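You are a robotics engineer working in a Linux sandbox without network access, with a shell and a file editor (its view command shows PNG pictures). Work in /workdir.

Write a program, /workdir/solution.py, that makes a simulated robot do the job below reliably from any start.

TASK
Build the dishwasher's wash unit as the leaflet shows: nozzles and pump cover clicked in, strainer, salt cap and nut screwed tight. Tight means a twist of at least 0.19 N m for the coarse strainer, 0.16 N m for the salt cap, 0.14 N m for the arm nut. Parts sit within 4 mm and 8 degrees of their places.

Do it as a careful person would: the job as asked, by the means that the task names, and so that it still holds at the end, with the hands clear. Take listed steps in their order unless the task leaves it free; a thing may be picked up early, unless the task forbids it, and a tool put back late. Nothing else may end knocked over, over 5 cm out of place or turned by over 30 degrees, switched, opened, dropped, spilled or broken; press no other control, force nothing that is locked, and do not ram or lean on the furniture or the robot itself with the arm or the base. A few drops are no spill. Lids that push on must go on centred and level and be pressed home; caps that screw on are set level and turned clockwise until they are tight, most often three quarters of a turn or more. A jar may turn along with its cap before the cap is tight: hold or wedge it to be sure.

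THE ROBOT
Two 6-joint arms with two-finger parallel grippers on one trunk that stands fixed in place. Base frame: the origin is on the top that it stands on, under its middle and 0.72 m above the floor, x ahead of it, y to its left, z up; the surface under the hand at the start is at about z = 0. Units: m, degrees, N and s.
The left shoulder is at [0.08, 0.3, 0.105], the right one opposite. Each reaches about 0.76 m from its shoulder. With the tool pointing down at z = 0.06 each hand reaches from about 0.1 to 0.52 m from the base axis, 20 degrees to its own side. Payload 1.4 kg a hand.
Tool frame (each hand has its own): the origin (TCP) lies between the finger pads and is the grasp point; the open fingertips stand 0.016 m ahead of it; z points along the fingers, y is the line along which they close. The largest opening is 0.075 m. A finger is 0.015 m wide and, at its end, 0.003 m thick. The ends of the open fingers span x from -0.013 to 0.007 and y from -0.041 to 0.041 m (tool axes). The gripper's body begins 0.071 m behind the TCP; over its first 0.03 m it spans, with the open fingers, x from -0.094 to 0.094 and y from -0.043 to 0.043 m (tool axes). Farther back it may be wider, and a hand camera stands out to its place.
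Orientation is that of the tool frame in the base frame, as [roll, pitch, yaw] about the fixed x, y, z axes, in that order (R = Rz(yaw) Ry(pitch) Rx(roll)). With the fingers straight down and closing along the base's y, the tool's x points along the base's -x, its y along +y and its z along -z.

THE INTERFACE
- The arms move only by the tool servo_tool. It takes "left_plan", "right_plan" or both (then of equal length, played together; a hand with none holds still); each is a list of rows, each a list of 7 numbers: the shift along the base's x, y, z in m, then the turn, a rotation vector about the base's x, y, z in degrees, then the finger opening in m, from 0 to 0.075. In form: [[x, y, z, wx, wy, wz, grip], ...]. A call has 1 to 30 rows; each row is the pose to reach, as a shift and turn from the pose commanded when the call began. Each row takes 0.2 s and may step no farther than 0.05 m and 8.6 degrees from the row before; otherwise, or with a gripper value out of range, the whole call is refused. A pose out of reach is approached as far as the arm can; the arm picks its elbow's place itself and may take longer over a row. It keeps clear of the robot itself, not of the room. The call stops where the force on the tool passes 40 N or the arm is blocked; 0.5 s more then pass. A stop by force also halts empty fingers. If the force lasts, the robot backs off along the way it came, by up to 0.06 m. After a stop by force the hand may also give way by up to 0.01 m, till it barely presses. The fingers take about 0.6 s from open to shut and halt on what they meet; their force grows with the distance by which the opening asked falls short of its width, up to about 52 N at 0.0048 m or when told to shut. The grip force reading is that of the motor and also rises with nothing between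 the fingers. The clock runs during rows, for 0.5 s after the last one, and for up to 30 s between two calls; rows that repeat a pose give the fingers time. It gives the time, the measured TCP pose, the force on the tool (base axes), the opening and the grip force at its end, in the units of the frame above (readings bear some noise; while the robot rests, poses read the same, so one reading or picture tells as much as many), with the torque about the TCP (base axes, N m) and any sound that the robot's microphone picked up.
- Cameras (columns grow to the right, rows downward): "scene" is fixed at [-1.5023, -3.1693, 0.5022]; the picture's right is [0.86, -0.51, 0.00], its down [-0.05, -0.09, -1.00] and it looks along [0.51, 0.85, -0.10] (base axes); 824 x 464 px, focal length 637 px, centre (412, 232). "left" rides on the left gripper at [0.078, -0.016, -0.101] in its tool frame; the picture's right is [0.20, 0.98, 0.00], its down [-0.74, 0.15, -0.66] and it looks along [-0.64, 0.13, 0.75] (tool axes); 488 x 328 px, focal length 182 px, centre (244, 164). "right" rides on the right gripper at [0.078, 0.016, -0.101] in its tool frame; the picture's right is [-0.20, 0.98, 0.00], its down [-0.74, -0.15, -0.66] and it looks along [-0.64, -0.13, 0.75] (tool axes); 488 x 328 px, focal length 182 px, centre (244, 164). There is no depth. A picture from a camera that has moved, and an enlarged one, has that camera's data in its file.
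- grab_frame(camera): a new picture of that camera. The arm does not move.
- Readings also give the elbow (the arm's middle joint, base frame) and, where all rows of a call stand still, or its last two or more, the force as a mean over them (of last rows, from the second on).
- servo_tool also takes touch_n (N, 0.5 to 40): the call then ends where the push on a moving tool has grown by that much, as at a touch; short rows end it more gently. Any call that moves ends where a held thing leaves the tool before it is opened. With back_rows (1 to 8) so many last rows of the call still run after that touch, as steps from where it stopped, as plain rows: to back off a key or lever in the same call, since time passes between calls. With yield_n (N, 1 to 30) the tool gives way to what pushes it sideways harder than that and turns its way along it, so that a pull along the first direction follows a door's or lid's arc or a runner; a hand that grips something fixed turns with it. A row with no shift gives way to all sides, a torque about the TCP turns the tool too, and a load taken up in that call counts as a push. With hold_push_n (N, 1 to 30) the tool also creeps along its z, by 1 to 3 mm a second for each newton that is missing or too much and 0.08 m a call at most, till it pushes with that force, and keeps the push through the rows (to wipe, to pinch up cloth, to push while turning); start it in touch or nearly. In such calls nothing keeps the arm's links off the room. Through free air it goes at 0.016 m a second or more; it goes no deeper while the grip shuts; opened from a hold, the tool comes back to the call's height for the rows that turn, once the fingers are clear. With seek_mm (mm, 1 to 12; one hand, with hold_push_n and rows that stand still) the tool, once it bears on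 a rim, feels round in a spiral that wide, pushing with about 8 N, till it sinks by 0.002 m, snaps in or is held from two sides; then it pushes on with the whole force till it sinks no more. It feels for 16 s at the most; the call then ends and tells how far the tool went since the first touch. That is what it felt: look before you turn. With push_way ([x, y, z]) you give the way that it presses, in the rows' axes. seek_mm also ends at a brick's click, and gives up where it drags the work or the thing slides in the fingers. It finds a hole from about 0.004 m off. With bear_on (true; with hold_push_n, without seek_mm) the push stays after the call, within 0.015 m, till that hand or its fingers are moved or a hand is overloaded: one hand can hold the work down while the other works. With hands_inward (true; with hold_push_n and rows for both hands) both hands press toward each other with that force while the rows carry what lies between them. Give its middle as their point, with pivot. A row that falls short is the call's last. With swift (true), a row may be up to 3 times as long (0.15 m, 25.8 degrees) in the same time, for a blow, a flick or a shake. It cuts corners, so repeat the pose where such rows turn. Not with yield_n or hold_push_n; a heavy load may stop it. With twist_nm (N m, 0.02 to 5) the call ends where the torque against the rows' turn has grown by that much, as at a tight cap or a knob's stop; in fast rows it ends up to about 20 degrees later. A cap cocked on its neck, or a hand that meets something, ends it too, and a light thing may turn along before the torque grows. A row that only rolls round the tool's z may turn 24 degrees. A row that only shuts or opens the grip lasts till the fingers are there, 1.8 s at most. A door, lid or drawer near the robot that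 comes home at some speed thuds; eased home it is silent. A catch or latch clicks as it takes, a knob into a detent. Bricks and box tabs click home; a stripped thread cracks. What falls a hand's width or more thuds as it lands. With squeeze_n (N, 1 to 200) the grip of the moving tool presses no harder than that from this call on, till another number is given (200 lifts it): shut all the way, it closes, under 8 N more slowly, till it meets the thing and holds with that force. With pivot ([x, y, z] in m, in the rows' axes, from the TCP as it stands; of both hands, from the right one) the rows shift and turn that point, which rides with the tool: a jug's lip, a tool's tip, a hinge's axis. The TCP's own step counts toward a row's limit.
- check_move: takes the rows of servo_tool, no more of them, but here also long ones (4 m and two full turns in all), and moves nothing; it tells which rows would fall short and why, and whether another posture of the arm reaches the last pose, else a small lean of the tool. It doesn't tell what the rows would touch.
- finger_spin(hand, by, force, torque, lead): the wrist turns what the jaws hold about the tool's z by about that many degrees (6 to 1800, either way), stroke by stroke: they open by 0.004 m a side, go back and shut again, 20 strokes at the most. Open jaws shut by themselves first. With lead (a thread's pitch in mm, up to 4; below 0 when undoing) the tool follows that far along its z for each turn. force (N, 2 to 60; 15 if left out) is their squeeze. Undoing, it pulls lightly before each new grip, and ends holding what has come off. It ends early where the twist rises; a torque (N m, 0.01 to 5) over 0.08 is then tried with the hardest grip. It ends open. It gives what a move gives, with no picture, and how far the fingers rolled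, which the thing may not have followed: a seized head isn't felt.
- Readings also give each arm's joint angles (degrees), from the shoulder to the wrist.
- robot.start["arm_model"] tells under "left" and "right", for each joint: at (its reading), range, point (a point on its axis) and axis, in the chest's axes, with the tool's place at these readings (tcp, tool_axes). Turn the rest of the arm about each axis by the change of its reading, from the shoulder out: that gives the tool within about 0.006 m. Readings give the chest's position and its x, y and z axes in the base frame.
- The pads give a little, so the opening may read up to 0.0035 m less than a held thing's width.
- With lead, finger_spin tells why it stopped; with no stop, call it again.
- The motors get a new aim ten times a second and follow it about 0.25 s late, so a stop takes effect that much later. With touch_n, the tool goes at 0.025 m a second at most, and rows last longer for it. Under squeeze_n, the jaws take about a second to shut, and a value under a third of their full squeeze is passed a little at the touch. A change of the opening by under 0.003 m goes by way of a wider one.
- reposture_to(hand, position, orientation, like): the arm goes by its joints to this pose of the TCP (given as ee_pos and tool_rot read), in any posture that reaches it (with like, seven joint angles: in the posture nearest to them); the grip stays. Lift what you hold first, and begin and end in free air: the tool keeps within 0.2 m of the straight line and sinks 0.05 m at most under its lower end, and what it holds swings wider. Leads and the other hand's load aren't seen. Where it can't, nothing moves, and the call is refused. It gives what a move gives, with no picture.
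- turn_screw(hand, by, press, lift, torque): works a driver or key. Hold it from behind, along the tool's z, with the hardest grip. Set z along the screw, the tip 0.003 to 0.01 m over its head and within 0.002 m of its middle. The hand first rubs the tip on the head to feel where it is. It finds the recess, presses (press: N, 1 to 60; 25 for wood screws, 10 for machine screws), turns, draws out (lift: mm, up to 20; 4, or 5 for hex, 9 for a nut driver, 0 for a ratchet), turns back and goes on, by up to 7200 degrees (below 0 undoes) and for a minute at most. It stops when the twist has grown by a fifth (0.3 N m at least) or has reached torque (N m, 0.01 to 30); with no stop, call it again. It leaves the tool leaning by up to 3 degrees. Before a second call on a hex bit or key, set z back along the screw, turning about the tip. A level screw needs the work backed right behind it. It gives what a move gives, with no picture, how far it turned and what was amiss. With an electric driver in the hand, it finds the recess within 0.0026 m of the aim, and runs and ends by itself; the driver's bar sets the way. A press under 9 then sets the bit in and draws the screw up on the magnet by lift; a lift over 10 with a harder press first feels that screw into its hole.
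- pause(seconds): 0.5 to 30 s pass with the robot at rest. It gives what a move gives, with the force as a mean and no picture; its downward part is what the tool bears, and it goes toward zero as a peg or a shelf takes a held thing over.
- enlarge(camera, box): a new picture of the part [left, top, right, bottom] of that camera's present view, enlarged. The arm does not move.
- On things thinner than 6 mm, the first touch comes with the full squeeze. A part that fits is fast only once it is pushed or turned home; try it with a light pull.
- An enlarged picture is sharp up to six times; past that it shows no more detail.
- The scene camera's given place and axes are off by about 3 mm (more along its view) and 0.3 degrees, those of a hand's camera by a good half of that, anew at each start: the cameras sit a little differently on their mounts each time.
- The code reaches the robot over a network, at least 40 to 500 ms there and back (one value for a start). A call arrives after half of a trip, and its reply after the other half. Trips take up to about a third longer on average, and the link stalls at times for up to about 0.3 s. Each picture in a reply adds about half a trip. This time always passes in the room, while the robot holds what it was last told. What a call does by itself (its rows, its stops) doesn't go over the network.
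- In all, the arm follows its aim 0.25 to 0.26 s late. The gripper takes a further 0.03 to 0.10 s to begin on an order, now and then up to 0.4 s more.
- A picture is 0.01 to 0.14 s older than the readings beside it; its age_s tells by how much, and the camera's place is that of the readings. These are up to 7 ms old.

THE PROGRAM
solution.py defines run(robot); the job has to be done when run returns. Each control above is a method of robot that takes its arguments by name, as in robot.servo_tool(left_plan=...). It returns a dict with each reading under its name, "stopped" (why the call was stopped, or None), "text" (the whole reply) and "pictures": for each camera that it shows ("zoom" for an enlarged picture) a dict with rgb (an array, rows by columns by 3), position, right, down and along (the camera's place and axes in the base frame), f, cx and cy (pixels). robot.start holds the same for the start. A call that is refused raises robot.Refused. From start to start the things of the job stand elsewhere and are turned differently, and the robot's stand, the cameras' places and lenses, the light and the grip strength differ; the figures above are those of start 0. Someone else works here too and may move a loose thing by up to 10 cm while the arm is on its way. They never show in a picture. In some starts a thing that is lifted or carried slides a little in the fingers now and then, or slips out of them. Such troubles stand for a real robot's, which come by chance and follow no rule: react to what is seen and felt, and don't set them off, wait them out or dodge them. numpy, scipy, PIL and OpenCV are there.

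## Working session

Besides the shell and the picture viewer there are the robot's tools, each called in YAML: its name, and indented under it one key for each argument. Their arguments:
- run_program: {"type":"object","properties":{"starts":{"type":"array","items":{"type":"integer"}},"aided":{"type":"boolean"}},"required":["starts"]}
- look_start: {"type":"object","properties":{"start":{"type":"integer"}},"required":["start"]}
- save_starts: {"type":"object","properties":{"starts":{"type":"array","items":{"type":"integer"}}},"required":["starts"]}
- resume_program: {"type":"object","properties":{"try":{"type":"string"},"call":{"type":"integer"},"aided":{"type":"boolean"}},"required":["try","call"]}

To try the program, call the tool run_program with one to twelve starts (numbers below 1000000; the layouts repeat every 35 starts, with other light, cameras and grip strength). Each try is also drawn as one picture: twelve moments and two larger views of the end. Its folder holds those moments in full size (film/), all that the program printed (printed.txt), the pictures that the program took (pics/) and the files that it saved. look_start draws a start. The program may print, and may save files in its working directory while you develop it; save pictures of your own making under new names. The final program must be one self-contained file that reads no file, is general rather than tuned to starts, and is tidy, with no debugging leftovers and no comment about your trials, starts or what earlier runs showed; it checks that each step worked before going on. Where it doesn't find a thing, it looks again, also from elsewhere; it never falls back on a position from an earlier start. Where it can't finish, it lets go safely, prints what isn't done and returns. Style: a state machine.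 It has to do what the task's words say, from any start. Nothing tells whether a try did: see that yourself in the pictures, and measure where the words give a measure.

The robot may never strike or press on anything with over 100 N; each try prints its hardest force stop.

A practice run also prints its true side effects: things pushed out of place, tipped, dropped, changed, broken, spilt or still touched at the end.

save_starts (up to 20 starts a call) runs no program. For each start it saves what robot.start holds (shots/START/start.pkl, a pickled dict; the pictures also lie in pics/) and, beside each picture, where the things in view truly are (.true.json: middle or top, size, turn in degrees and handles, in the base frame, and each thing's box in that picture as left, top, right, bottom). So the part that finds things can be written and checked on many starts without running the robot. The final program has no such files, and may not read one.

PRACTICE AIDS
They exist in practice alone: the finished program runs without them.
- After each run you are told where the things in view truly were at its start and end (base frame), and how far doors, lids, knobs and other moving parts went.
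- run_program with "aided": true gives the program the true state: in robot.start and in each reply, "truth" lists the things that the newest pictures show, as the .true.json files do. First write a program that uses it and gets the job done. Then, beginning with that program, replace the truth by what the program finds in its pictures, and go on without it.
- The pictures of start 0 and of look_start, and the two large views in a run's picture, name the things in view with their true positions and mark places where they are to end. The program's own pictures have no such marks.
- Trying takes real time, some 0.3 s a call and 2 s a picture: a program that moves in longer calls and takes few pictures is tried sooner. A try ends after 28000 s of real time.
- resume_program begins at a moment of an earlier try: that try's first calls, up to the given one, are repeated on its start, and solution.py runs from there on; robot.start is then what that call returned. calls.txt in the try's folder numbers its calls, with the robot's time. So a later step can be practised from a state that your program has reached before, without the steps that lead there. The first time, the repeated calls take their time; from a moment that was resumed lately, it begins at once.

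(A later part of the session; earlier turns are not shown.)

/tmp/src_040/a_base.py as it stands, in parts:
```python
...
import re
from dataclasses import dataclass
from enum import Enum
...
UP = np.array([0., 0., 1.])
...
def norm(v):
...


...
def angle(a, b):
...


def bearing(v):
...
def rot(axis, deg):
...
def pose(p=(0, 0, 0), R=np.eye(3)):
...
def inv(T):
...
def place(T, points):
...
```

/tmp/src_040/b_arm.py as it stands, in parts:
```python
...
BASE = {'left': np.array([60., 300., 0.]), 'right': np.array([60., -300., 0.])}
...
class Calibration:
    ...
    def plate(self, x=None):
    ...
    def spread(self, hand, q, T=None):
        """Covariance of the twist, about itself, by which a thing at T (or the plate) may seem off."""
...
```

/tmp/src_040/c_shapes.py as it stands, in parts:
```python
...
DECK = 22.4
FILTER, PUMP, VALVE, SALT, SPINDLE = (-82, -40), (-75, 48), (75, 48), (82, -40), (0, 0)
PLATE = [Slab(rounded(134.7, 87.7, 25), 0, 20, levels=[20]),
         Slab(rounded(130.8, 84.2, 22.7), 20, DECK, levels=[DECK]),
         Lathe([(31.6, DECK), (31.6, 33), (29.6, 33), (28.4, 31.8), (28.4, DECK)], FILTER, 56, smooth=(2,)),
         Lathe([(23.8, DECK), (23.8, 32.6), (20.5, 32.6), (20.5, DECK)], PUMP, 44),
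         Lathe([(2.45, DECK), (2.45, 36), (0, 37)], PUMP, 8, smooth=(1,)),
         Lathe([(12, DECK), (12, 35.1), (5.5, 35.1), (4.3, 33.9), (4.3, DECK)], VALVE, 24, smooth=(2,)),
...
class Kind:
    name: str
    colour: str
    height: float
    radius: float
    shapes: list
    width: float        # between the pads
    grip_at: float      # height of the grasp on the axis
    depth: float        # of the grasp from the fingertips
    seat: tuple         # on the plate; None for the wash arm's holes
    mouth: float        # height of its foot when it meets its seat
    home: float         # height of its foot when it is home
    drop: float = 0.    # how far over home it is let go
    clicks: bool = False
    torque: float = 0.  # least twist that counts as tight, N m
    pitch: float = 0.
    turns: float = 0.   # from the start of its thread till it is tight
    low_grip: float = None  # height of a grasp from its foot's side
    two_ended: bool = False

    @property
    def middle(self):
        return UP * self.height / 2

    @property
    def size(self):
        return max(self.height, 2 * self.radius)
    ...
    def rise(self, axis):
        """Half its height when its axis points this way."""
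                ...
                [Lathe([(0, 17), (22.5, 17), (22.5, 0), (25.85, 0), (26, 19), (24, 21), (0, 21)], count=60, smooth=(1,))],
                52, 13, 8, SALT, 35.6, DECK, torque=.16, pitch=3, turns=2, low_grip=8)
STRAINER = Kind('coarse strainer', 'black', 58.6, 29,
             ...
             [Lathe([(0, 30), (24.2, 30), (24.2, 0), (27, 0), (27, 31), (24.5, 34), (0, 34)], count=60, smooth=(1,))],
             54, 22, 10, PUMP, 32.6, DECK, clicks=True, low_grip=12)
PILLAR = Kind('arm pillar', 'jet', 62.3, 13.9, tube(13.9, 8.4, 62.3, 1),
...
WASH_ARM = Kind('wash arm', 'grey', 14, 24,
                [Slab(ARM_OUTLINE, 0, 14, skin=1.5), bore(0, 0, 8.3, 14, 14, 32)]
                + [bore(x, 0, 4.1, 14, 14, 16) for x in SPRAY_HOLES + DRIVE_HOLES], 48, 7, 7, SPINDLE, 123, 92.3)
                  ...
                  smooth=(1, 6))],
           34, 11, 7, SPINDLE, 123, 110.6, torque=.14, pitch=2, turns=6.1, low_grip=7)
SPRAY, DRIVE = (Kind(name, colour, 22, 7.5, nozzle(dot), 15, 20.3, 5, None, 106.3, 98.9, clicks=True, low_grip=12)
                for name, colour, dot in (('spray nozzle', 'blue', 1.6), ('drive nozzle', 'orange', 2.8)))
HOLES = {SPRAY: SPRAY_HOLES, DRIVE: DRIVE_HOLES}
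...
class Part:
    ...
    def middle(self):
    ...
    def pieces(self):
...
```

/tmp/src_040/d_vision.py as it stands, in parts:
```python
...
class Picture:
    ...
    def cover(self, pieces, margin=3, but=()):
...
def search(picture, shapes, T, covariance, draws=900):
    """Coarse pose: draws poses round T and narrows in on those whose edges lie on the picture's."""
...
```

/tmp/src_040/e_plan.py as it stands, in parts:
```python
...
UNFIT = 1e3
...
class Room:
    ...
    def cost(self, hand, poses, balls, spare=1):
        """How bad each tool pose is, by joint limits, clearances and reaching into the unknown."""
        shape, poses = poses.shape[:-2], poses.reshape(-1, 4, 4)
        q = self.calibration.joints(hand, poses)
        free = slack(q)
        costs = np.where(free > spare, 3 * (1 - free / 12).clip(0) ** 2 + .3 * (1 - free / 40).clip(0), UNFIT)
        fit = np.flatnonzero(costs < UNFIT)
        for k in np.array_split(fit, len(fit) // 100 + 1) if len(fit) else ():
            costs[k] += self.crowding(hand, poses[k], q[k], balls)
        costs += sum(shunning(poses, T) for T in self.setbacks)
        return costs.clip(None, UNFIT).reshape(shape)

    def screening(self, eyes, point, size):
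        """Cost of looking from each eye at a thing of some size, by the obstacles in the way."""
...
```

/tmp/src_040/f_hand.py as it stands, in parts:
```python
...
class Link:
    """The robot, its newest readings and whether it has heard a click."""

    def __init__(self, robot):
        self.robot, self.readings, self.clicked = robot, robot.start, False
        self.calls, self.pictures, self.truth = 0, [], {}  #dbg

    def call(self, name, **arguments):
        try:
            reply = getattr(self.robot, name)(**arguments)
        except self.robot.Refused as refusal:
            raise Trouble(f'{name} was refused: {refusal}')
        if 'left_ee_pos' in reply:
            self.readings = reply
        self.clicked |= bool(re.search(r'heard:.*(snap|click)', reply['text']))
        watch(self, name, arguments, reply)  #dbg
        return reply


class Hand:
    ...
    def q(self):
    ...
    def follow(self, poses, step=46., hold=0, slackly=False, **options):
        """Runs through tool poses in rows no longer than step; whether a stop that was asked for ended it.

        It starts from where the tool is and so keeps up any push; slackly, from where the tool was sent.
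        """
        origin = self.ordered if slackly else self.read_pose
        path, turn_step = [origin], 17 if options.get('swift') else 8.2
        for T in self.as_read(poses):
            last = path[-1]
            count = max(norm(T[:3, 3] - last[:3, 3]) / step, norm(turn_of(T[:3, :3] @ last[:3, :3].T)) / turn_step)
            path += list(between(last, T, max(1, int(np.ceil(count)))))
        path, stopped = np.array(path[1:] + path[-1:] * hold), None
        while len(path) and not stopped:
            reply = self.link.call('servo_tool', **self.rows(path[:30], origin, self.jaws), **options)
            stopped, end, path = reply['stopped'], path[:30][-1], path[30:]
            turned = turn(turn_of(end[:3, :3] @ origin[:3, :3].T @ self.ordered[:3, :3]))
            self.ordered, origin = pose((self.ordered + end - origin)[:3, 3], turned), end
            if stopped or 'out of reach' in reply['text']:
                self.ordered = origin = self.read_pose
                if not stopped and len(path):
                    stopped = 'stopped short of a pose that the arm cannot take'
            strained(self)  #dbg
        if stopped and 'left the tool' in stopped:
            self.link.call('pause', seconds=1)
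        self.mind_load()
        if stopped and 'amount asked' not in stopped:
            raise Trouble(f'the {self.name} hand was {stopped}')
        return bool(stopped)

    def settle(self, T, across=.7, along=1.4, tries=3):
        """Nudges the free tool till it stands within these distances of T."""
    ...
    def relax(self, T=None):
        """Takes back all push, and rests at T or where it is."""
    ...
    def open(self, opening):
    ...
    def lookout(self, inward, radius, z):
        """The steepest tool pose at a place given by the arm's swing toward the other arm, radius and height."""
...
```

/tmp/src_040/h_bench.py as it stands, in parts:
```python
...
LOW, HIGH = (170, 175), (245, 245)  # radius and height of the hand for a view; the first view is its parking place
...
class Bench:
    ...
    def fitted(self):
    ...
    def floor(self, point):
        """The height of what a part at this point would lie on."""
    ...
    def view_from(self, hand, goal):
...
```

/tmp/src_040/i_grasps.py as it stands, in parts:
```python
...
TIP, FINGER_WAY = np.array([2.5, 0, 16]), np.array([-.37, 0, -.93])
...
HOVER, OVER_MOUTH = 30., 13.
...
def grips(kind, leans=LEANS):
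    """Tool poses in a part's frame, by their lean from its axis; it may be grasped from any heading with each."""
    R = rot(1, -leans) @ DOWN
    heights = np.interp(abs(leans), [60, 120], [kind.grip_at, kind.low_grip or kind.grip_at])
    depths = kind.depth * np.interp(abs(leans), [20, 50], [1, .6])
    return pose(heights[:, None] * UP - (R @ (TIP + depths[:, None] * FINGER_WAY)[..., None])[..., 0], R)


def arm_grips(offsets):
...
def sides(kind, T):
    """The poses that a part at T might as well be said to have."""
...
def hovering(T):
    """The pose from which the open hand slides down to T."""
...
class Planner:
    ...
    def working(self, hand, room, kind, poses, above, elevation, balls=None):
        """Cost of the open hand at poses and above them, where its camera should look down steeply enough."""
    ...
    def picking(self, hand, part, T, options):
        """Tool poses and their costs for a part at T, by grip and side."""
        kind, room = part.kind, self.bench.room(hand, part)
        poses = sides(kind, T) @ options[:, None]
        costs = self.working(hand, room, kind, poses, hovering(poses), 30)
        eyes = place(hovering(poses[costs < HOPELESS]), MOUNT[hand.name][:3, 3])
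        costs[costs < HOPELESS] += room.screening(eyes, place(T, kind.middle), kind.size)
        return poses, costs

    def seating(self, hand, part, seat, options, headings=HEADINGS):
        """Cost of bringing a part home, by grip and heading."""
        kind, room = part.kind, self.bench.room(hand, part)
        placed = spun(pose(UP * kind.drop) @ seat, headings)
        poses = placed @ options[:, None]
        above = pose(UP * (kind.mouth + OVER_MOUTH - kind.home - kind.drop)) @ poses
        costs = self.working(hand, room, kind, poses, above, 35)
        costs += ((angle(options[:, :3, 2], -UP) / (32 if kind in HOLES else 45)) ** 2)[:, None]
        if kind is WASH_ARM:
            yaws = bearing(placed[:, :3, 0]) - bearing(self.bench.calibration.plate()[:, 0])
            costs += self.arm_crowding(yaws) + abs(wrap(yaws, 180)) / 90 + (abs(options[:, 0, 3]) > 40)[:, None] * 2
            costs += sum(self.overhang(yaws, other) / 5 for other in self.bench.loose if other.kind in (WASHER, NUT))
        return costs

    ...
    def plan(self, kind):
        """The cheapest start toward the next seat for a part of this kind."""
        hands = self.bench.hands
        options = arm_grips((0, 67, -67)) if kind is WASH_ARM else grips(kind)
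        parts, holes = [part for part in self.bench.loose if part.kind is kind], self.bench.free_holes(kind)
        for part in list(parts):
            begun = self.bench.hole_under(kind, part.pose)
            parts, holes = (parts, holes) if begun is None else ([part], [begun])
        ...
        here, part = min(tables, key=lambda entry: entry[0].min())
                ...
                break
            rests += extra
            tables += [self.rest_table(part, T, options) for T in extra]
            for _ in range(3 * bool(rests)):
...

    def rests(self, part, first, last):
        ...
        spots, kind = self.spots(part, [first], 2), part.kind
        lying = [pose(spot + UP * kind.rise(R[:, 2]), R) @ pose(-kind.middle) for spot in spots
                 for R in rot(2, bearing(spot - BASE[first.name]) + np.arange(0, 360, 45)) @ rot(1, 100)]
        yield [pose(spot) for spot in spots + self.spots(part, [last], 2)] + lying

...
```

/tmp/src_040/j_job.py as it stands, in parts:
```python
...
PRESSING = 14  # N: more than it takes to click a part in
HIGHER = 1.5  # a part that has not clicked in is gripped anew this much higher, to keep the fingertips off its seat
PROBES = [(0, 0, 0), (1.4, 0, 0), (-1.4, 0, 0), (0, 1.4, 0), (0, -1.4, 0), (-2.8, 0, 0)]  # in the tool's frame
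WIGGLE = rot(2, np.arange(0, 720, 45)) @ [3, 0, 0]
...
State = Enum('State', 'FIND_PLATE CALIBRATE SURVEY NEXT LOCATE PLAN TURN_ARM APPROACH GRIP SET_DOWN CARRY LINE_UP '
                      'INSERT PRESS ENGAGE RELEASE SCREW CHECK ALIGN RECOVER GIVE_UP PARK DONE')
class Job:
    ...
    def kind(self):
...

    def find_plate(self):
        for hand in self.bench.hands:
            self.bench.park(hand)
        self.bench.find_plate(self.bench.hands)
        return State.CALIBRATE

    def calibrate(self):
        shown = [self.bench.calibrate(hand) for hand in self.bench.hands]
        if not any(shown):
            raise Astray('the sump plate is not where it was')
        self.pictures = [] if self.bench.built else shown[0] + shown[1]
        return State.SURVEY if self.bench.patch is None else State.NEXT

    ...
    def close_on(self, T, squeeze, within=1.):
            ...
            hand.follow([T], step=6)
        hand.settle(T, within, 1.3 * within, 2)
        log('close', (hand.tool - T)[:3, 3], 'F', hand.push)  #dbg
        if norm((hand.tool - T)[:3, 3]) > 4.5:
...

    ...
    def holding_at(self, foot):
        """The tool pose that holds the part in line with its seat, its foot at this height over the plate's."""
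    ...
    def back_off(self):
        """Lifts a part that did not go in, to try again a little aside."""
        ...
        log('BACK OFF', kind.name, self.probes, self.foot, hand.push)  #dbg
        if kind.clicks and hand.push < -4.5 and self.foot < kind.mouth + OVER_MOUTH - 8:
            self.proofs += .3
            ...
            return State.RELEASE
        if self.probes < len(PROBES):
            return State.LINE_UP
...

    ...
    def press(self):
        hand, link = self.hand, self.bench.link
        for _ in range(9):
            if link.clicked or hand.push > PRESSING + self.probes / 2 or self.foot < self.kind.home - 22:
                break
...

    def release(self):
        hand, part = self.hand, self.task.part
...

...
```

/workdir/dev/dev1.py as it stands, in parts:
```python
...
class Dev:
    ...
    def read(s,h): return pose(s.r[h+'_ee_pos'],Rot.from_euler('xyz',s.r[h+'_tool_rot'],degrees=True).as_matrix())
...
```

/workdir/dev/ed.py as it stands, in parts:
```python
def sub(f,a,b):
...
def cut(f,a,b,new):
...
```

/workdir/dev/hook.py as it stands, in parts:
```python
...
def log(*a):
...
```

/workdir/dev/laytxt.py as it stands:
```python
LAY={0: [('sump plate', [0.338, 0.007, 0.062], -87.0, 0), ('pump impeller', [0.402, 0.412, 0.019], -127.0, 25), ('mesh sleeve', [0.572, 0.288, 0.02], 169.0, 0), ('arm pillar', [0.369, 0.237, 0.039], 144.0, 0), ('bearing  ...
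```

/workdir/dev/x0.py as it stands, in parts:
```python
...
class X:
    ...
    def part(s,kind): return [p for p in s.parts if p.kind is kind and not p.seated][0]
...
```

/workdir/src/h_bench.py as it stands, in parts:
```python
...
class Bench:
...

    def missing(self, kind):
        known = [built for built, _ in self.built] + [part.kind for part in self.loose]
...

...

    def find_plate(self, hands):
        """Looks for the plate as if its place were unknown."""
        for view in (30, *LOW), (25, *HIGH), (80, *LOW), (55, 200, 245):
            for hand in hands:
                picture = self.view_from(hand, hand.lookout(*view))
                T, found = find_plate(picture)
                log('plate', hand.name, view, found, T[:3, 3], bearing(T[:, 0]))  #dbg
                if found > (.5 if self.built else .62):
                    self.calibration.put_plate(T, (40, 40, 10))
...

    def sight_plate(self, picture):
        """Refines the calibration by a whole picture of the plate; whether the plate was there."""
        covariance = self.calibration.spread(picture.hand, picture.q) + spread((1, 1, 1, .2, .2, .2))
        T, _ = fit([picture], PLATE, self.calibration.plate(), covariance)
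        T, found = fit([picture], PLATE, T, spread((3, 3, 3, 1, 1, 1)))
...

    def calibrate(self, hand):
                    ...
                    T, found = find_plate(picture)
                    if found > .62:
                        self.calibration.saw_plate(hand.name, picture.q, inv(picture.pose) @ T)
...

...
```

```bash
cd /workdir; cat dev/sim.py; sed -n 1,54p src/e_plan.py; grep -n "def identify" -B22 -A32 src/g_find.py
```

```text
exec(open('/workdir/dev/off.py').read());import time
cv2.setNumThreads(1)
class Fake: start={h+k:v for h in HANDS for k,v in(('_ee_pos',[.3,0,.2]),('_tool_rot',[180,0,180]))}
def bench_of(n):
    b=Bench(Fake);tr={t[0]:t for t in LAY[n]};P=lambda t:pose([t[1][0]*1e3,t[1][1]*1e3,0],rot(2,t[2]))
    b.calibration.put_plate(P(tr['sump plate']),(1,1,1));A=P(tr['wash arm'])
    NB=P(tr['nozzle board']) if 'nozzle board' in tr else P(tr['bearing ring'])@pose([45,-20,0])
    B=[blocks(A,ARM_REST_BLOCKS),blocks(NB,NOZZLE_BOARD_BLOCKS)]+([blocks(P(tr['sump board']),SUMP_BOARD_BLOCKS)] if 'sump board' in tr else [])
    b.boards=np.vstack(B);L=tr.get('wash unit leaflet');b.backdrop=blocks(P(L)@pose(R=rot(2,90))@pose([-96,0,0]) if L else pose(A[:3,3]+[70,0,0]),LEAFLET_BLOCKS)
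    for name,c,yaw,tilt in LAY[n]:
        if name in KN:
            k=KN[name];c=np.array(c)*1e3;a=yaw-90
            if 2<tilt<40:
                d=rot(2,HEADINGS)@[20,0,0];f=np.array([b.floor(c+x) for x in d]);a=bearing(-(d*f[:,None]).sum(0))
            T=pose(c,rot(2,a)@rot(1,tilt) if k is not WASH_ARM else rot(2,yaw))@pose(-k.middle);p=Part(k,T,1,c+UP*300)
            if k is not WASH_ARM and not 2<tilt<80: b.ground(p)
            b.loose.append(p)
    b.widen_patch();return b
def lean(g): return angle(g[:3,2],-UP)*np.sign(g[0,2])
def play(n,verbose=False):
    b=bench_of(n);pl=Planner(b);o=[];t0=time.time()
    for k in LEAFLET:
        if not any(p.kind is k for p in b.loose): continue
        s=k.name.split()[1][:4] if k not in HOLES else k.name[:2];txt=''
        for it in range(6):
            p=pl.plan(k)
            if (WASH_ARM,0) in b.built and 'turn' not in txt and p.cost>4:
                y=pl.better_yaw(p)
                if y is not None:
                    txt+=' turn%+d'%(y-b.arm_yaw)
                    for _ in range(4):
                        c,h,poses=pl.turning(y);b.arm_yaw+=sum(wrap(np.diff(bearing(poses[:,:3,1]))));txt+='(%s%.0f)'%(h.name[0],c)
                        if abs(y-b.arm_yaw)<2: break
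                    continue
            txt+=' %s%+.0f:%.0f'%(p.hand.name[0].upper(),lean(p.grip),p.cost)
            if p.rest is None: break
            p.part.pose=p.rest
            if p.rest[2,2]<.5: p.part.pose=pose(p.part.middle*[1,1,0]+UP*(k.radius+b.floor(p.part.middle)),rot(2,bearing(p.rest[:3,2]))@rot(1,90))@pose(-k.middle)
        if k is WASH_ARM: b.arm_yaw=HEADINGS[pl.seating(p.hand,p.part,b.seat(k),p.grip[None])[0].argmin()];txt+=' y%d'%wrap(b.arm_yaw,180)
        if k.torque:
            p.part.pose=pose(UP*k.pitch*k.turns)@b.seat(k);c,h,g,f,l=pl.screwing(p.part)
            if c>5.5: txt+=' s%s%+.0f/%.0f:%.0f'%(h.name[0],lean(g),f-l,c)
        b.loose.remove(p.part);b.built.append((k,p.hole))
        if verbose or it or p.cost>7 or ' s' in txt: o.append(s+txt)
    if abs(wrap(b.arm_yaw,180))>3:
        Y=pl.free_yaws();y=Y[(abs(wrap(Y,180))+abs(Y-b.arm_yaw)/100).argmin()];c,h,poses=pl.turning(y);o.append('align%+d>%d(%s%.0f)'%(y-b.arm_yaw,wrap(y,180),h.name[0],c))
    print('%2d %3.0fs'%(n,time.time()-t0),' | '.join(o),flush=True)
if __name__=='__main__':
    for n in eval(sys.argv[1]): play(n,len(sys.argv)>2)
# ---------------------------------------------------------------- room to move

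FULL_OPENING = 75.
ROBOT_BLOCKS = [(0, 0, 0, 0, 56, 0, 85), (-15, 0, 0, 0, 30, 0, 700)]
ROBOT_BLOCKS += [(x, y, *row) for x, y, _ in BASE.values()
                 for row in ((42, 106, 0, 0, 36), (0, 0, 68, 62, 122), (0, 0, 50, 0, 165))]
UNFIT = 1e3


def hand_balls(hand, opening):
    """The hand as balls in the tool's frame: x, y, z, radius and the clearance wanted."""
    balls = []
    for z in 16, 11, 4, -5, -15, -25, -35, -45, -53:
        back = np.interp(z, [-51, -45, -33, 16], [-94, -72, -52, -2.5])
        thickness = np.interp(z, [-55, -15, 16], [24, 6.5, 2.5])
        wanted = np.interp(z, [-45, -10, 16], [12, 6, 3.5])
        balls += [(x, side * (opening / 2 + y), z, 0, wanted) for side in (1, -1)
                  for x in np.linspace(back, 7.5, int((7.5 - back) / 13) + 2) for y in (0, thickness)]
    balls += [(x, y, -75, 11, 12) for x in np.linspace(-88, -1, 7) for y in np.linspace(-39, 39, 6)]
    balls += [(-44, 0, z, 32, 14) for z in (-105, -135, -165)]
    y = MOUNT[hand][1, 3]
    balls += [(85, y, -109, 19, 14)] + [(x, y * x / 85, -117, 10, 14) for x in np.linspace(-10, 65, 6)]
    return np.array(balls)


def load_balls(kind, held):
    """A held part as balls in the tool's frame."""
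    if kind is WASH_ARM:
        points, radius = [(x, y, 7) for x in np.linspace(-173, 173, 25) for y in (-11, 11) if abs(x) > 40], 7
    else:
        radius = min(kind.radius, kind.height / 2, 8)
        ring = rot(2, np.arange(0, 360, 36.)) @ [kind.radius - radius, 0, 0]
        points = np.vstack([ring + UP * z for z in (radius, kind.height - radius)])
    return np.c_[place(held, points), np.tile([radius, 10], (len(points), 1))]


def sideways(points, rows):
    """From points (..., 3) to the obstacles' outlines, below zero inside; the obstacles make the last axis."""
    points, rows = points[..., None].astype(np.float32), rows.astype(np.float32).T
    x, y, c, s = points[..., 0, :] - rows[0], points[..., 1, :] - rows[1], np.cos(rows[2] * RAD), np.sin(rows[2] * RAD)
    u, v = abs(c * x + s * y) - rows[3], abs(c * y - s * x) - rows[4]
    return np.hypot(u.clip(0), v.clip(0)) + np.maximum(u, v).clip(None, 0) - rows[5]


def distances(points, rows):
    side, z = sideways(points, rows), points[..., 2:]
    height = np.float32(np.maximum(z - rows[:, 7], np.where(rows[:, 6] > 30, rows[:, 6], -99) - z))
    return np.hypot(side.clip(0), height.clip(0)) + np.maximum(side, height).clip(None, 0)


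def from_segment(points, a, b):
    way = (b - a)[..., None, :]
    off = points - a[..., None, :]
    return norm(off - ((off * way).sum(-1) / (way * way).sum(-1)).clip(0, 1)[..., None] * way)
176-
177-
178-def likeness(picture, kind, T, mask):
179-    """How well a part at T would explain the pixels of its colour, from 0 to 1."""
180-    height, width = mask.shape
181-    whole = picture.silhouette(pieces(kind.shapes, T), (height + 300, width + 300), -150)
182-    inside = whole[150:-150, 150:-150]
183-    around = cv2.distanceTransform(1 - inside, cv2.DIST_L2, 3) < .2 * np.sqrt(whole.sum())
184-    seen, mask = (inside > 0) & picture.free, mask > 0
185-    return (seen & mask).sum() / max((seen | around & mask).sum(), .7 * whole.sum(), 1)
186-
187-
188-def usual(kind, T):
189-    """How readily a part would rest this way: upright, tipped on an edge, on its side or on its head."""
190-    tilt, slender = angle(T[:3, 2], UP), kind.height > 2.6 * kind.radius
191-    if tilt < 33:
192-        return 1 if tilt < 8 else .75 if slender else .95
193-    if slender:
194-        return .93 if 65 < tilt < 115 or tilt > 170 else .75
195-    return .55 if kind.height < kind.radius else .75
196-
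197-
198:def identify(picture, kind, point, floor, depth=3):
199-    """The part near a point in an enlarged picture, however it lies."""
200-    distance = norm(point - picture.pose[:3, 3])
201-    mask = filled(picture, kind, distance)
202-
203-    def resting(axis, pixel):
204-        middle = picture.at_height(pixel, floor + kind.rise(axis))
205-        return pose(middle, swing(UP, axis)) @ pose(-kind.middle)
206-
207-    centre, solids, guesses = picture.pixel(point), pieces(kind.shapes, np.eye(4)), []
208-    spans = picture.pixel(point + kind.size * picture.pose[:3, :2].T) - centre
209-    scale = 24 / norm(spans).max()
210-    shift = np.c_[scale * np.eye(2), 40 - scale * centre]
211-    small = cv2.warpAffine(cv2.blur(np.float32(picture.free * (2. * mask - 1)), (3, 3)), shift, (81, 81))
212-    astray = np.float32(.1 * ((np.indices((39, 39)) - 19.) ** 2).sum(0) * (kind.size / 24 / 25) ** 2)
213-    for axis in AXES[AXES[:, 2] > -.1] if kind.two_ended else AXES:
214-        T = resting(axis, centre)
215-        inside = np.float32(picture.silhouette([place(T, s) for s in solids], (43, 43), centre - 21 / scale, scale))
216-        rim = .5 * (cv2.dilate(inside, np.ones((5, 5))) - inside)
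217-        scores = cv2.matchTemplate(small, (inside - rim) / max(inside.sum() + rim.sum(), 1), cv2.TM_CCORR)
218-        _, score, _, best = cv2.minMaxLoc(scores - astray)
219-        guesses.append((score + .5 * usual(kind, T) + .1 * (axis[2] > .99), axis, centre + (np.array(best) - 19) / scale))
220-    guesses.sort(key=lambda guess: -guess[0])
221-    tried, options = [], [Part(kind, pose(point), 0.)]
222-    for score, axis, pixel in guesses:
223-        if len(tried) < 5 and score > max(.7, guesses[0][0] - .22) and all(angle(axis, a) > 30 for a in tried):
224-            tried.append(axis)
225-            part = appraise(picture, kind, resting(axis, pixel), (2, 2, 2, 8, 8, .1), depth, mask)
226-            options.append(appraise(picture, kind, part.pose, (2, 2, 2, 4, 4, .1), depth / 2, mask, coarse=False))
227-    return max(options, key=lambda part: part.trust * len(picture.edges(kind.shapes, part.pose)[0]) ** .15)
228-
229-
230-def appraise(picture, kind, guess, sigmas, depth=0, mask=None, coarse=True):
```

```bash
cd /workdir; grep -n "def find_plate" -A24 src/g_find.py; grep -n "def cover" -A10 src/d_vision.py; grep -n "def between" -A6 src/a_base.py; grep -n "def put_plate" -A28 src/b_arm.py
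```

```text
88:def find_plate(picture):
89-    """The sump plate in one picture, however far off the camera's pose is."""
90-    return either_way([picture], PLATE, grey_patch([picture], rounded(135, 88, 25), DECK), (7, 7, 12, 3, 3, 3))
91-
92-
93-def find_wash_arm(pictures):
94-    T = pose(12 * UP) @ grey_patch(pictures, ARM_OUTLINE, 22)
95-    return either_way(pictures, WASH_ARM.shapes, T, (8, 6, 6, 3, 1.5, 2))
96-
97-
98-def find_leaflet(pictures, wash_arm):
99-    """The middle of the foot of the leaflet, which leans back behind the wash arm."""
100-    leaning, page = pose(R=rot(1, -70)), [Slab(box(140, 210, 140), -1, 0, levels=[0], step=12.)]
101-    guess = pose(wash_arm[:3, 3] * [1, 1, 0] + [75, 0, 0])
102-    pictures = sorted(pictures, key=lambda picture: -len(picture.edges(page, guess @ leaning)[0]))[:4]
103-    fits = [fit(pictures[k:] + pictures[:k], page, guess @ leaning, spread((5, 35, 14, 2.5, 1, 1))) for k in range(4)]
104-    T, found = max(fits, key=lambda entry: entry[1])
105-    foot = T[:3, 3] - T[:3, 0] * T[2, 3] / T[2, 0]
106-    return pose(foot, rot(2, bearing(T[:, 1]) - 90)) if found > .5 else guess
107-
108-
109-def find_board(pictures, shapes, near):
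110-    """A wooden board on the wooden table, by its edges on the map."""
111-    corners = shapes[0].corners[::2, :2]
112-
60:    def cover(self, pieces, margin=3, but=()):
61-        apart = cv2.distanceTransform(1 - self.silhouette(pieces), cv2.DIST_L2, 3) > margin
62-        self.free, self.directions = self.free & (apart | (self.silhouette(but) > 0)), None
63-
64-    def shows(self, Q, border=3):
65-        u = self.project(Q)
66-        shown = (Q[:, 2] > 20) & (u > border).all(1) & (u < np.array(self.free.shape[::-1]) - border - 1).all(1)
67-        shown[shown] = self.free[u[shown, 1].astype(int), u[shown, 0].astype(int)]
68-        return shown
69-
70-    def field(self, blur):
91:def between(A, B, n):
92-    """n poses on the straight way from A (left out) to B."""
93-    t = np.arange(1, n + 1)[:, None] / n
94-    R = turn(t * turn_of(B[:3, :3] @ A[:3, :3].T)) @ A[:3, :3]
95-    return pose(A[:3, 3] + t * (B[:3, 3] - A[:3, 3]), R)
96-
97-
108:    def put_plate(self, T, spread):
109-        self.x[60:] = T[0, 3], T[1, 3], bearing(T[:, 0])
110-        self.P[60:], self.P[:, 60:] = 0, 0
111-        self.P[60:, 60:] = np.diag(np.square(spread))
112-
113-    def jolt_plate(self, spread):
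114-        self.P[60:, 60:] += np.diag(np.square(spread))
115-
116-    def linear(self, f):
117-        values = f(self.x + 1e-4 * np.eye(64, 63))
118-        return values[-1], (values[:-1] - values[-1]).T / 1e-4
119-
120-    def spread(self, hand, q, T=None):
121-        """Covariance of the twist, about itself, by which a thing at T (or the plate) may seem off."""
122-        def view(x):
123-            return inv(self.camera(hand, q, x)) @ (self.plate(x) if T is None else T)
124-        J = self.linear(lambda x: twist_of(inv(view(self.x)) @ view(x)))[1]
125-        return J @ self.P @ J.T
126-
127-    def saw_plate(self, hand, q, seen, blur=1.):
128-        """Takes in the plate's pose as seen from a hand's camera; a plate that is far from its place has been moved."""
129-        def miss(x):
130-            return twist_of(inv(self.plate(x)) @ self.camera(hand, q, x) @ seen)
131-
132-        noise = np.diag(np.square([.7] * 3 + [.17] * 3)) * blur ** 2
133-        r, J = self.linear(miss)
134-        if r @ np.linalg.solve(J @ self.P @ J.T + noise, r) > 70:
135-            log('plate moved', r)  #dbg
136-            self.put_plate(self.camera(hand, q) @ seen, (40, 40, 10))
```

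```bash
cd /workdir; head -22 src/a_base.py; cat > /tmp/e2.py <<'E'
exec(open('/workdir/dev/ed.py').read())
# plate finding with built parts
sub('h_bench.py','''    def find_plate(self, hands):
        """Looks for the plate as if its place were unknown."""
        for view in (30, *LOW), (25, *HIGH), (80, *LOW), (55, 200, 245):
            for hand in hands:
                picture = self.view_from(hand, hand.lookout(*view))
                T, found = find_plate(picture)
''','''    def cover_fitted(self, picture, plate):
        moved = plate @ inv(self.calibration.plate())
        picture.cover([place(moved, solid) for part in self.fitted() for solid in part.pieces()])
        return picture

    def spot_plate(self, picture):
        """The plate's pose in a picture, however far off it may be, and the trust in it."""
        T, found = find_plate(picture)
        if not self.built:
            return T, found
        believed = self.calibration.plate()
        guesses = believed, T @ pose(R=rot(2, 180 * (T[:3, 0] @ believed[:3, 0] < 0)))
        return max((fit([self.cover_fitted(copy(picture), guess)], PLATE, guess, spread((5, 5, 5, 1.5, 1.5, 1.5)))
                    for guess in guesses), key=lambda entry: entry[1])

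    def find_plate(self, hands):
        """Looks for the plate as if its place were unknown."""
        for view in (30, *LOW), (25, *HIGH), (80, *LOW), (55, 200, 245):
            for hand in hands:
                picture = self.view_from(hand, hand.lookout(*view))
                T, found = self.spot_plate(picture)
''')
sub('h_bench.py',"if found > (.5 if self.built else .62):","if found > .62:")
sub('h_bench.py','''                    T, found = find_plate(picture)
                    if found > .62:''','''                    T, found = self.spot_plate(picture)
                    if found > .62:''')
sub('h_bench.py','''        covariance = self.calibration.spread(picture.hand, picture.q) + spread((1, 1, 1, .2, .2, .2))
''','''        self.cover_fitted(picture, self.calibration.plate())
        covariance = self.calibration.spread(picture.hand, picture.q) + spread((1, 1, 1, .2, .2, .2))
''')
sub('h_bench.py','''    def missing(self, kind):''','''    def free_hands(self):
        return [hand for hand in self.hands if not hand.load]

    def missing(self, kind):''')
sub('j_job.py','self.bench.find_plate(self.bench.hands)','self.bench.find_plate()')
sub('h_bench.py','def find_plate(self, hands):','def find_plate(self):')
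sub('h_bench.py','''            for hand in hands:
                picture = self.view_from(hand, hand.lookout(*view))''','''            for hand in self.free_hands():
                picture = self.view_from(hand, hand.lookout(*view))''')
sub('j_job.py','''        shown = [self.bench.calibrate(hand) for hand in self.bench.hands]
        if not any(shown):''','''        shown = [picture for hand in self.bench.free_hands() for picture in self.bench.calibrate(hand)]
        if not shown:''')
sub('j_job.py','shown[0] + shown[1]','shown')
sub('a_base.py','from dataclasses','from copy import copy\nfrom dataclasses')
# sounds
sub('f_hand.py','''        self.clicked |= bool(re.search(r'heard:.*(snap|click)', reply['text']))
''','''        for sound in re.findall(r'snap|click|pop', ' '.join(re.findall(r'heard:.*', reply['text']))):
            self.clicked = sound != 'pop'
''')
sub('f_hand.py','whether it has heard a click.','whether it has heard a click that no pop has undone.')
sub('f_hand.py',"if stopped or 'out of reach' in reply['text']:","if stopped or max(map(float, re.findall(r'short by ([\\d.]+) m', reply['text'])), default=0) > .012:")
# press
cut('j_job.py','''        if kind.clicks and hand.push < -4.5''','''        if self.probes < len(PROBES)''','''        if kind.clicks and self.foot < kind.mouth + OVER_MOUTH - 8:
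            self.proofs += 1 if self.bench.link.clicked else .3
            hand.relax(self.holding_at(kind.home))
            return State.RELEASE
''')
cut('j_job.py','''        for _ in range(9):
            if link.clicked''','''    def release(self):''','''        for _ in range(14):
            if link.clicked or hand.push > PRESSING + self.probes / 2 or self.foot < self.kind.home - 22:
                break
            hand.follow([self.holding_at(self.foot - 7)], step=3.5, hold=1)
            log('press', (hand.carried - self.seat)[:2, 3], self.foot, 'F', hand.push)  #dbg
        hand.relax(self.holding_at(self.kind.home))
        log('eased' if link.clicked else 'unclicked', (hand.carried - self.seat)[:2, 3], self.foot, 'F', hand.push, 'tips %.1f' % place(inv(hand.held), TIP)[2], 'probe', self.probes)  #dbg
        if not link.clicked:
            return self.back_off()
        self.proofs += 1
        return State.RELEASE

''')
sub('j_job.py',"(0, -1.4, 0), (-2.8, 0, 0)]  # in the tool's frame","(0, -1.4, 0), (-2.4, 0, 0), (2.4, 0, 0)]")
sub('j_job.py',"PROBES = [","# In the tool's frame: where a part is tried, one after the other\nPROBES = [")
sub('j_job.py','hand.settle(T, within, 1.3 * within, 2)','hand.settle(T, within, 1.3 * within, 2)\n        hand.settle(T, 3, 3, 1)')
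# elbow
sub('e_plan.py','''        fit = np.flatnonzero(costs < UNFIT)
''','''        costs += (spare > 0) * ((50 - np.nan_to_num(q[:, 2])).clip(0) / 10) ** 2  # a straight arm moves unevenly
        fit = np.flatnonzero(costs < UNFIT)
''')
# wash arm grips
sub('i_grasps.py','arm_grips((0, 67, -67)) if','arm_grips((0, 18, -18)) if')
sub('i_grasps.py',"(abs(options[:, 0, 3]) > 40)[:, None] * 2","abs(place(options, TIP)[:, :1]) / 10")
# nozzle grips
cut('i_grasps.py','''    heights = np.interp(abs(leans), [60''','''    return pose(heights''','''    heights = np.interp(abs(leans), [42, 48, 60, 120], np.broadcast_to(kind.grip_at, 3)[[0, 1, 1, 2]])
    depths = kind.depth * np.interp(abs(leans), [20, 50, 90, 130], [1, .6, 1.1, .6])
''')
sub('c_shapes.py','grip_at: float      # height of the grasp on the axis','grip_at: tuple      # height of the grasp on the axis; if three: from above, aslant and from its foot\'s side')
sub('c_shapes.py',"    low_grip: float = None  # height of a grasp from its foot's side\n",'')
sub('c_shapes.py','52, 13, 8, SALT, 35.6, DECK, torque=.16, pitch=3, turns=2, low_grip=8)','52, (13, 13, 8), 8, SALT, 35.6, DECK, torque=.16, pitch=3, turns=2)')
sub('c_shapes.py','54, 22, 10, PUMP, 32.6, DECK, clicks=True, low_grip=12)','54, (22, 22, 12), 10, PUMP, 32.6, DECK, clicks=True)')
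sub('c_shapes.py','34, 11, 7, SPINDLE, 123, 110.6, torque=.14, pitch=2, turns=6.1, low_grip=7)','34, (11, 11, 7), 7, SPINDLE, 123, 110.6, torque=.14, pitch=2, turns=6.1)')
sub('c_shapes.py','15, 20.3, 5, None, 106.3, 98.9, clicks=True, low_grip=12)','15, (20.3, 16, 12), 5, None, 106.3, 98.9, clicks=True)')
sub('i_grasps.py','''        costs += ((angle(options[:, :3, 2], -UP) / (32 if kind in HOLES else 45)) ** 2)[:, None]
''','''        leans = angle(options[:, :3, 2], -UP)[:, None]
        costs += (leans / 32) ** 2 + (leans / 34) ** 6 if kind in HOLES else (leans / 45) ** 2
''')
sub('i_grasps.py','''        poses = sides(kind, T) @ options[:, None]
        costs = self.working(hand, room, kind, poses, hovering(poses), 30)
''','''        poses, middle = sides(kind, T) @ options[:, None], place(T, kind.middle)
        sunk = np.clip(self.bench.floor(middle) + kind.rise(T[:3, 2]) - middle[2], 0, 3) * (kind is not WASH_ARM)
        grounded = pose(sunk * UP) @ poses
        costs = self.working(hand, room, kind, grounded, hovering(grounded), 30)
''')
sub('i_grasps.py','room.screening(eyes, place(T, kind.middle), kind.size)','room.screening(eyes, middle, kind.size)')
sub('i_grasps.py','''        lying = [pose(spot + UP * kind.rise(R[:, 2]), R) @ pose(-kind.middle) for spot in spots
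                 for R in rot(2, bearing(spot - BASE[first.name]) + np.arange(0, 360, 45)) @ rot(1, 100)]
''','''        lying = [pose(spot + UP * kind.radius, R) @ pose(-kind.middle) for spot in spots
                 for R in rot(2, bearing(spot - BASE[first.name]) + np.arange(0, 360, 45)) @ rot(1, 93)]
''')
sub('i_grasps.py','''            rests += extra
''','''            extra = [T for T in extra if norm((T - part.pose)[:3, 3]) > 30 or angle(T[:3, 2], part.pose[:3, 2]) > 25]
            rests += extra
''')
E
python /tmp/e2.py && dev/mx.sh && export OMP_NUM_THREADS=1 && (timeout 560 python dev/sim.py "[2,1,16,19,24,3,18]" > /tmp/s1.txt 2>&1 & timeout 560 python dev/sim.py "[34,23,4,6,12,15,17]" > /tmp/s2.txt 2>&1; wait; cat /tmp/s1.txt /tmp/s2.txt | cut -c1-330)
```

```text
"""Builds the dishwasher's wash unit.

Lengths are in millimetres and angles in degrees, except where the robot is called.
Poses are 4 x 4 matrices; a part's own z runs up its axis from its foot.
"""
import re
from dataclasses import dataclass
from enum import Enum

import cv2
import numpy as np
from scipy.spatial import ConvexHull
from scipy.spatial.transform import Rotation

HANDS = ('left', 'right')
UP = np.array([0., 0., 1.])
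RAD = np.pi / 180


# ---------------------------------------------------------------- geometry

def norm(v):
 2  42s 
 1  73s sp R+90:22 R-98:17 R-45:11
16 133s sp R+68:17 R-45:10 | dr R+142:34 L-90:18 L-45:11 | align+22>0(l0)
19  86s dr R+142:36 R-112:19 R-45:10 | align-7>7(r0)
24  66s pill L+120:6 L+55:2 | sp R+50:44 R+15:1 | dr R+45:520 R+15:1
 3 104s sp R+112:17 L-45:10 | sp R-40:17 L+15:1 | sp L-90:22 L-45:10 | dr turn+75(l0) R-15:1 | align+60>0(r1)
34  96s sp R+135:49 L-98:16 R-45:10 | align-7>0(r0)
23  74s sp turn+30(l0) L+142:58 L+68:17 L-45:10 | align-30>0(l0)
 4  74s dr R-98:16 R-45:10
 6  86s pill L+135:8 L-40:2 | sp R+68:23 L-45:11
12  65s sp R-50:20
15  54s dr R+90:19 R-45:11 | align+22>0(l0)
17  76s sp R+128:18 L-45:10 | dr turn+82(l0) R-15:1 | align-82>0(l0)
```

```bash
cd /workdir; export OMP_NUM_THREADS=1; cat > /tmp/q.py <<'E'
exec(open('/workdir/dev/sim.py').read().split("if __name__")[0])
for n in range(35):
    L=[(t[0][:2],[round(1e3*x) for x in t[1]],t[2],t[3]) for t in LAY[n] if 'nozzle' in t[0] and 'board' not in t[0] and t[3]>5]
    if L: print(n,*L)
print([(t[0][:2],[round(1e3*x) for x in t[1]],t[2],t[3]) for t in LAY[24] if 'nozzle' in t[0]])
E
python /tmp/q.py | tr -d "'" | cut -c1-400
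```

```text
1 (sp, [371, -440, 15], 89.0, 90)
3 (sp, [310, -286, 8], 19.0, 90) (sp, [360, -254, 7], -85.0, 90) (sp, [359, -27, 7], 141.0, 90)
4 (dr, [226, -129, 7], 49.0, 90)
6 (sp, [169, -273, 7], 91.0, 90)
12 (sp, [429, -520, 8], -95.0, 90)
15 (dr, [200, -492, 7], 80.0, 90)
16 (sp, [195, -274, 7], 85.0, 90) (dr, [220, -273, 11], 111.0, 180)
17 (sp, [504, -276, 7], 75.0, 90)
18 (sp, [323, -490, 7], 0.0, 90)
19 (dr, [473, -309, 11], -164.0, 180)
22 (sp, [358, -193, 7], -15.0, 90) (dr, [207, -318, 7], -92.0, 90)
23 (sp, [285, 26, 11], -65.0, 180)
25 (sp, [382, -122, 7], 7.0, 90)
29 (sp, [247, -570, 7], 173.0, 90)
31 (sp, [313, -310, 7], 3.0, 90)
32 (dr, [403, -540, 7], -167.0, 90) (sp, [230, -228, 8], -36.0, 90)
34 (sp, [561, -276, 7], 45.0, 90)
[(sp, [350, -359, 19], -99.0, 0), (sp, [531, -352, 11], -51.0, 0), (sp, [295, -317, 11], -135.0, 0), (sp, [358, -250, 11], 106.0, 0), (sp, [476, -509, 19], 6.0, 0), (sp, [316, -572, 11], -70.0, 0), (dr, [492, -405, 11], -168.0, 0), (dr, [543, -274, 11], -59.0, 0), (no, [364, -450, 10], -89.0, 0)]
```

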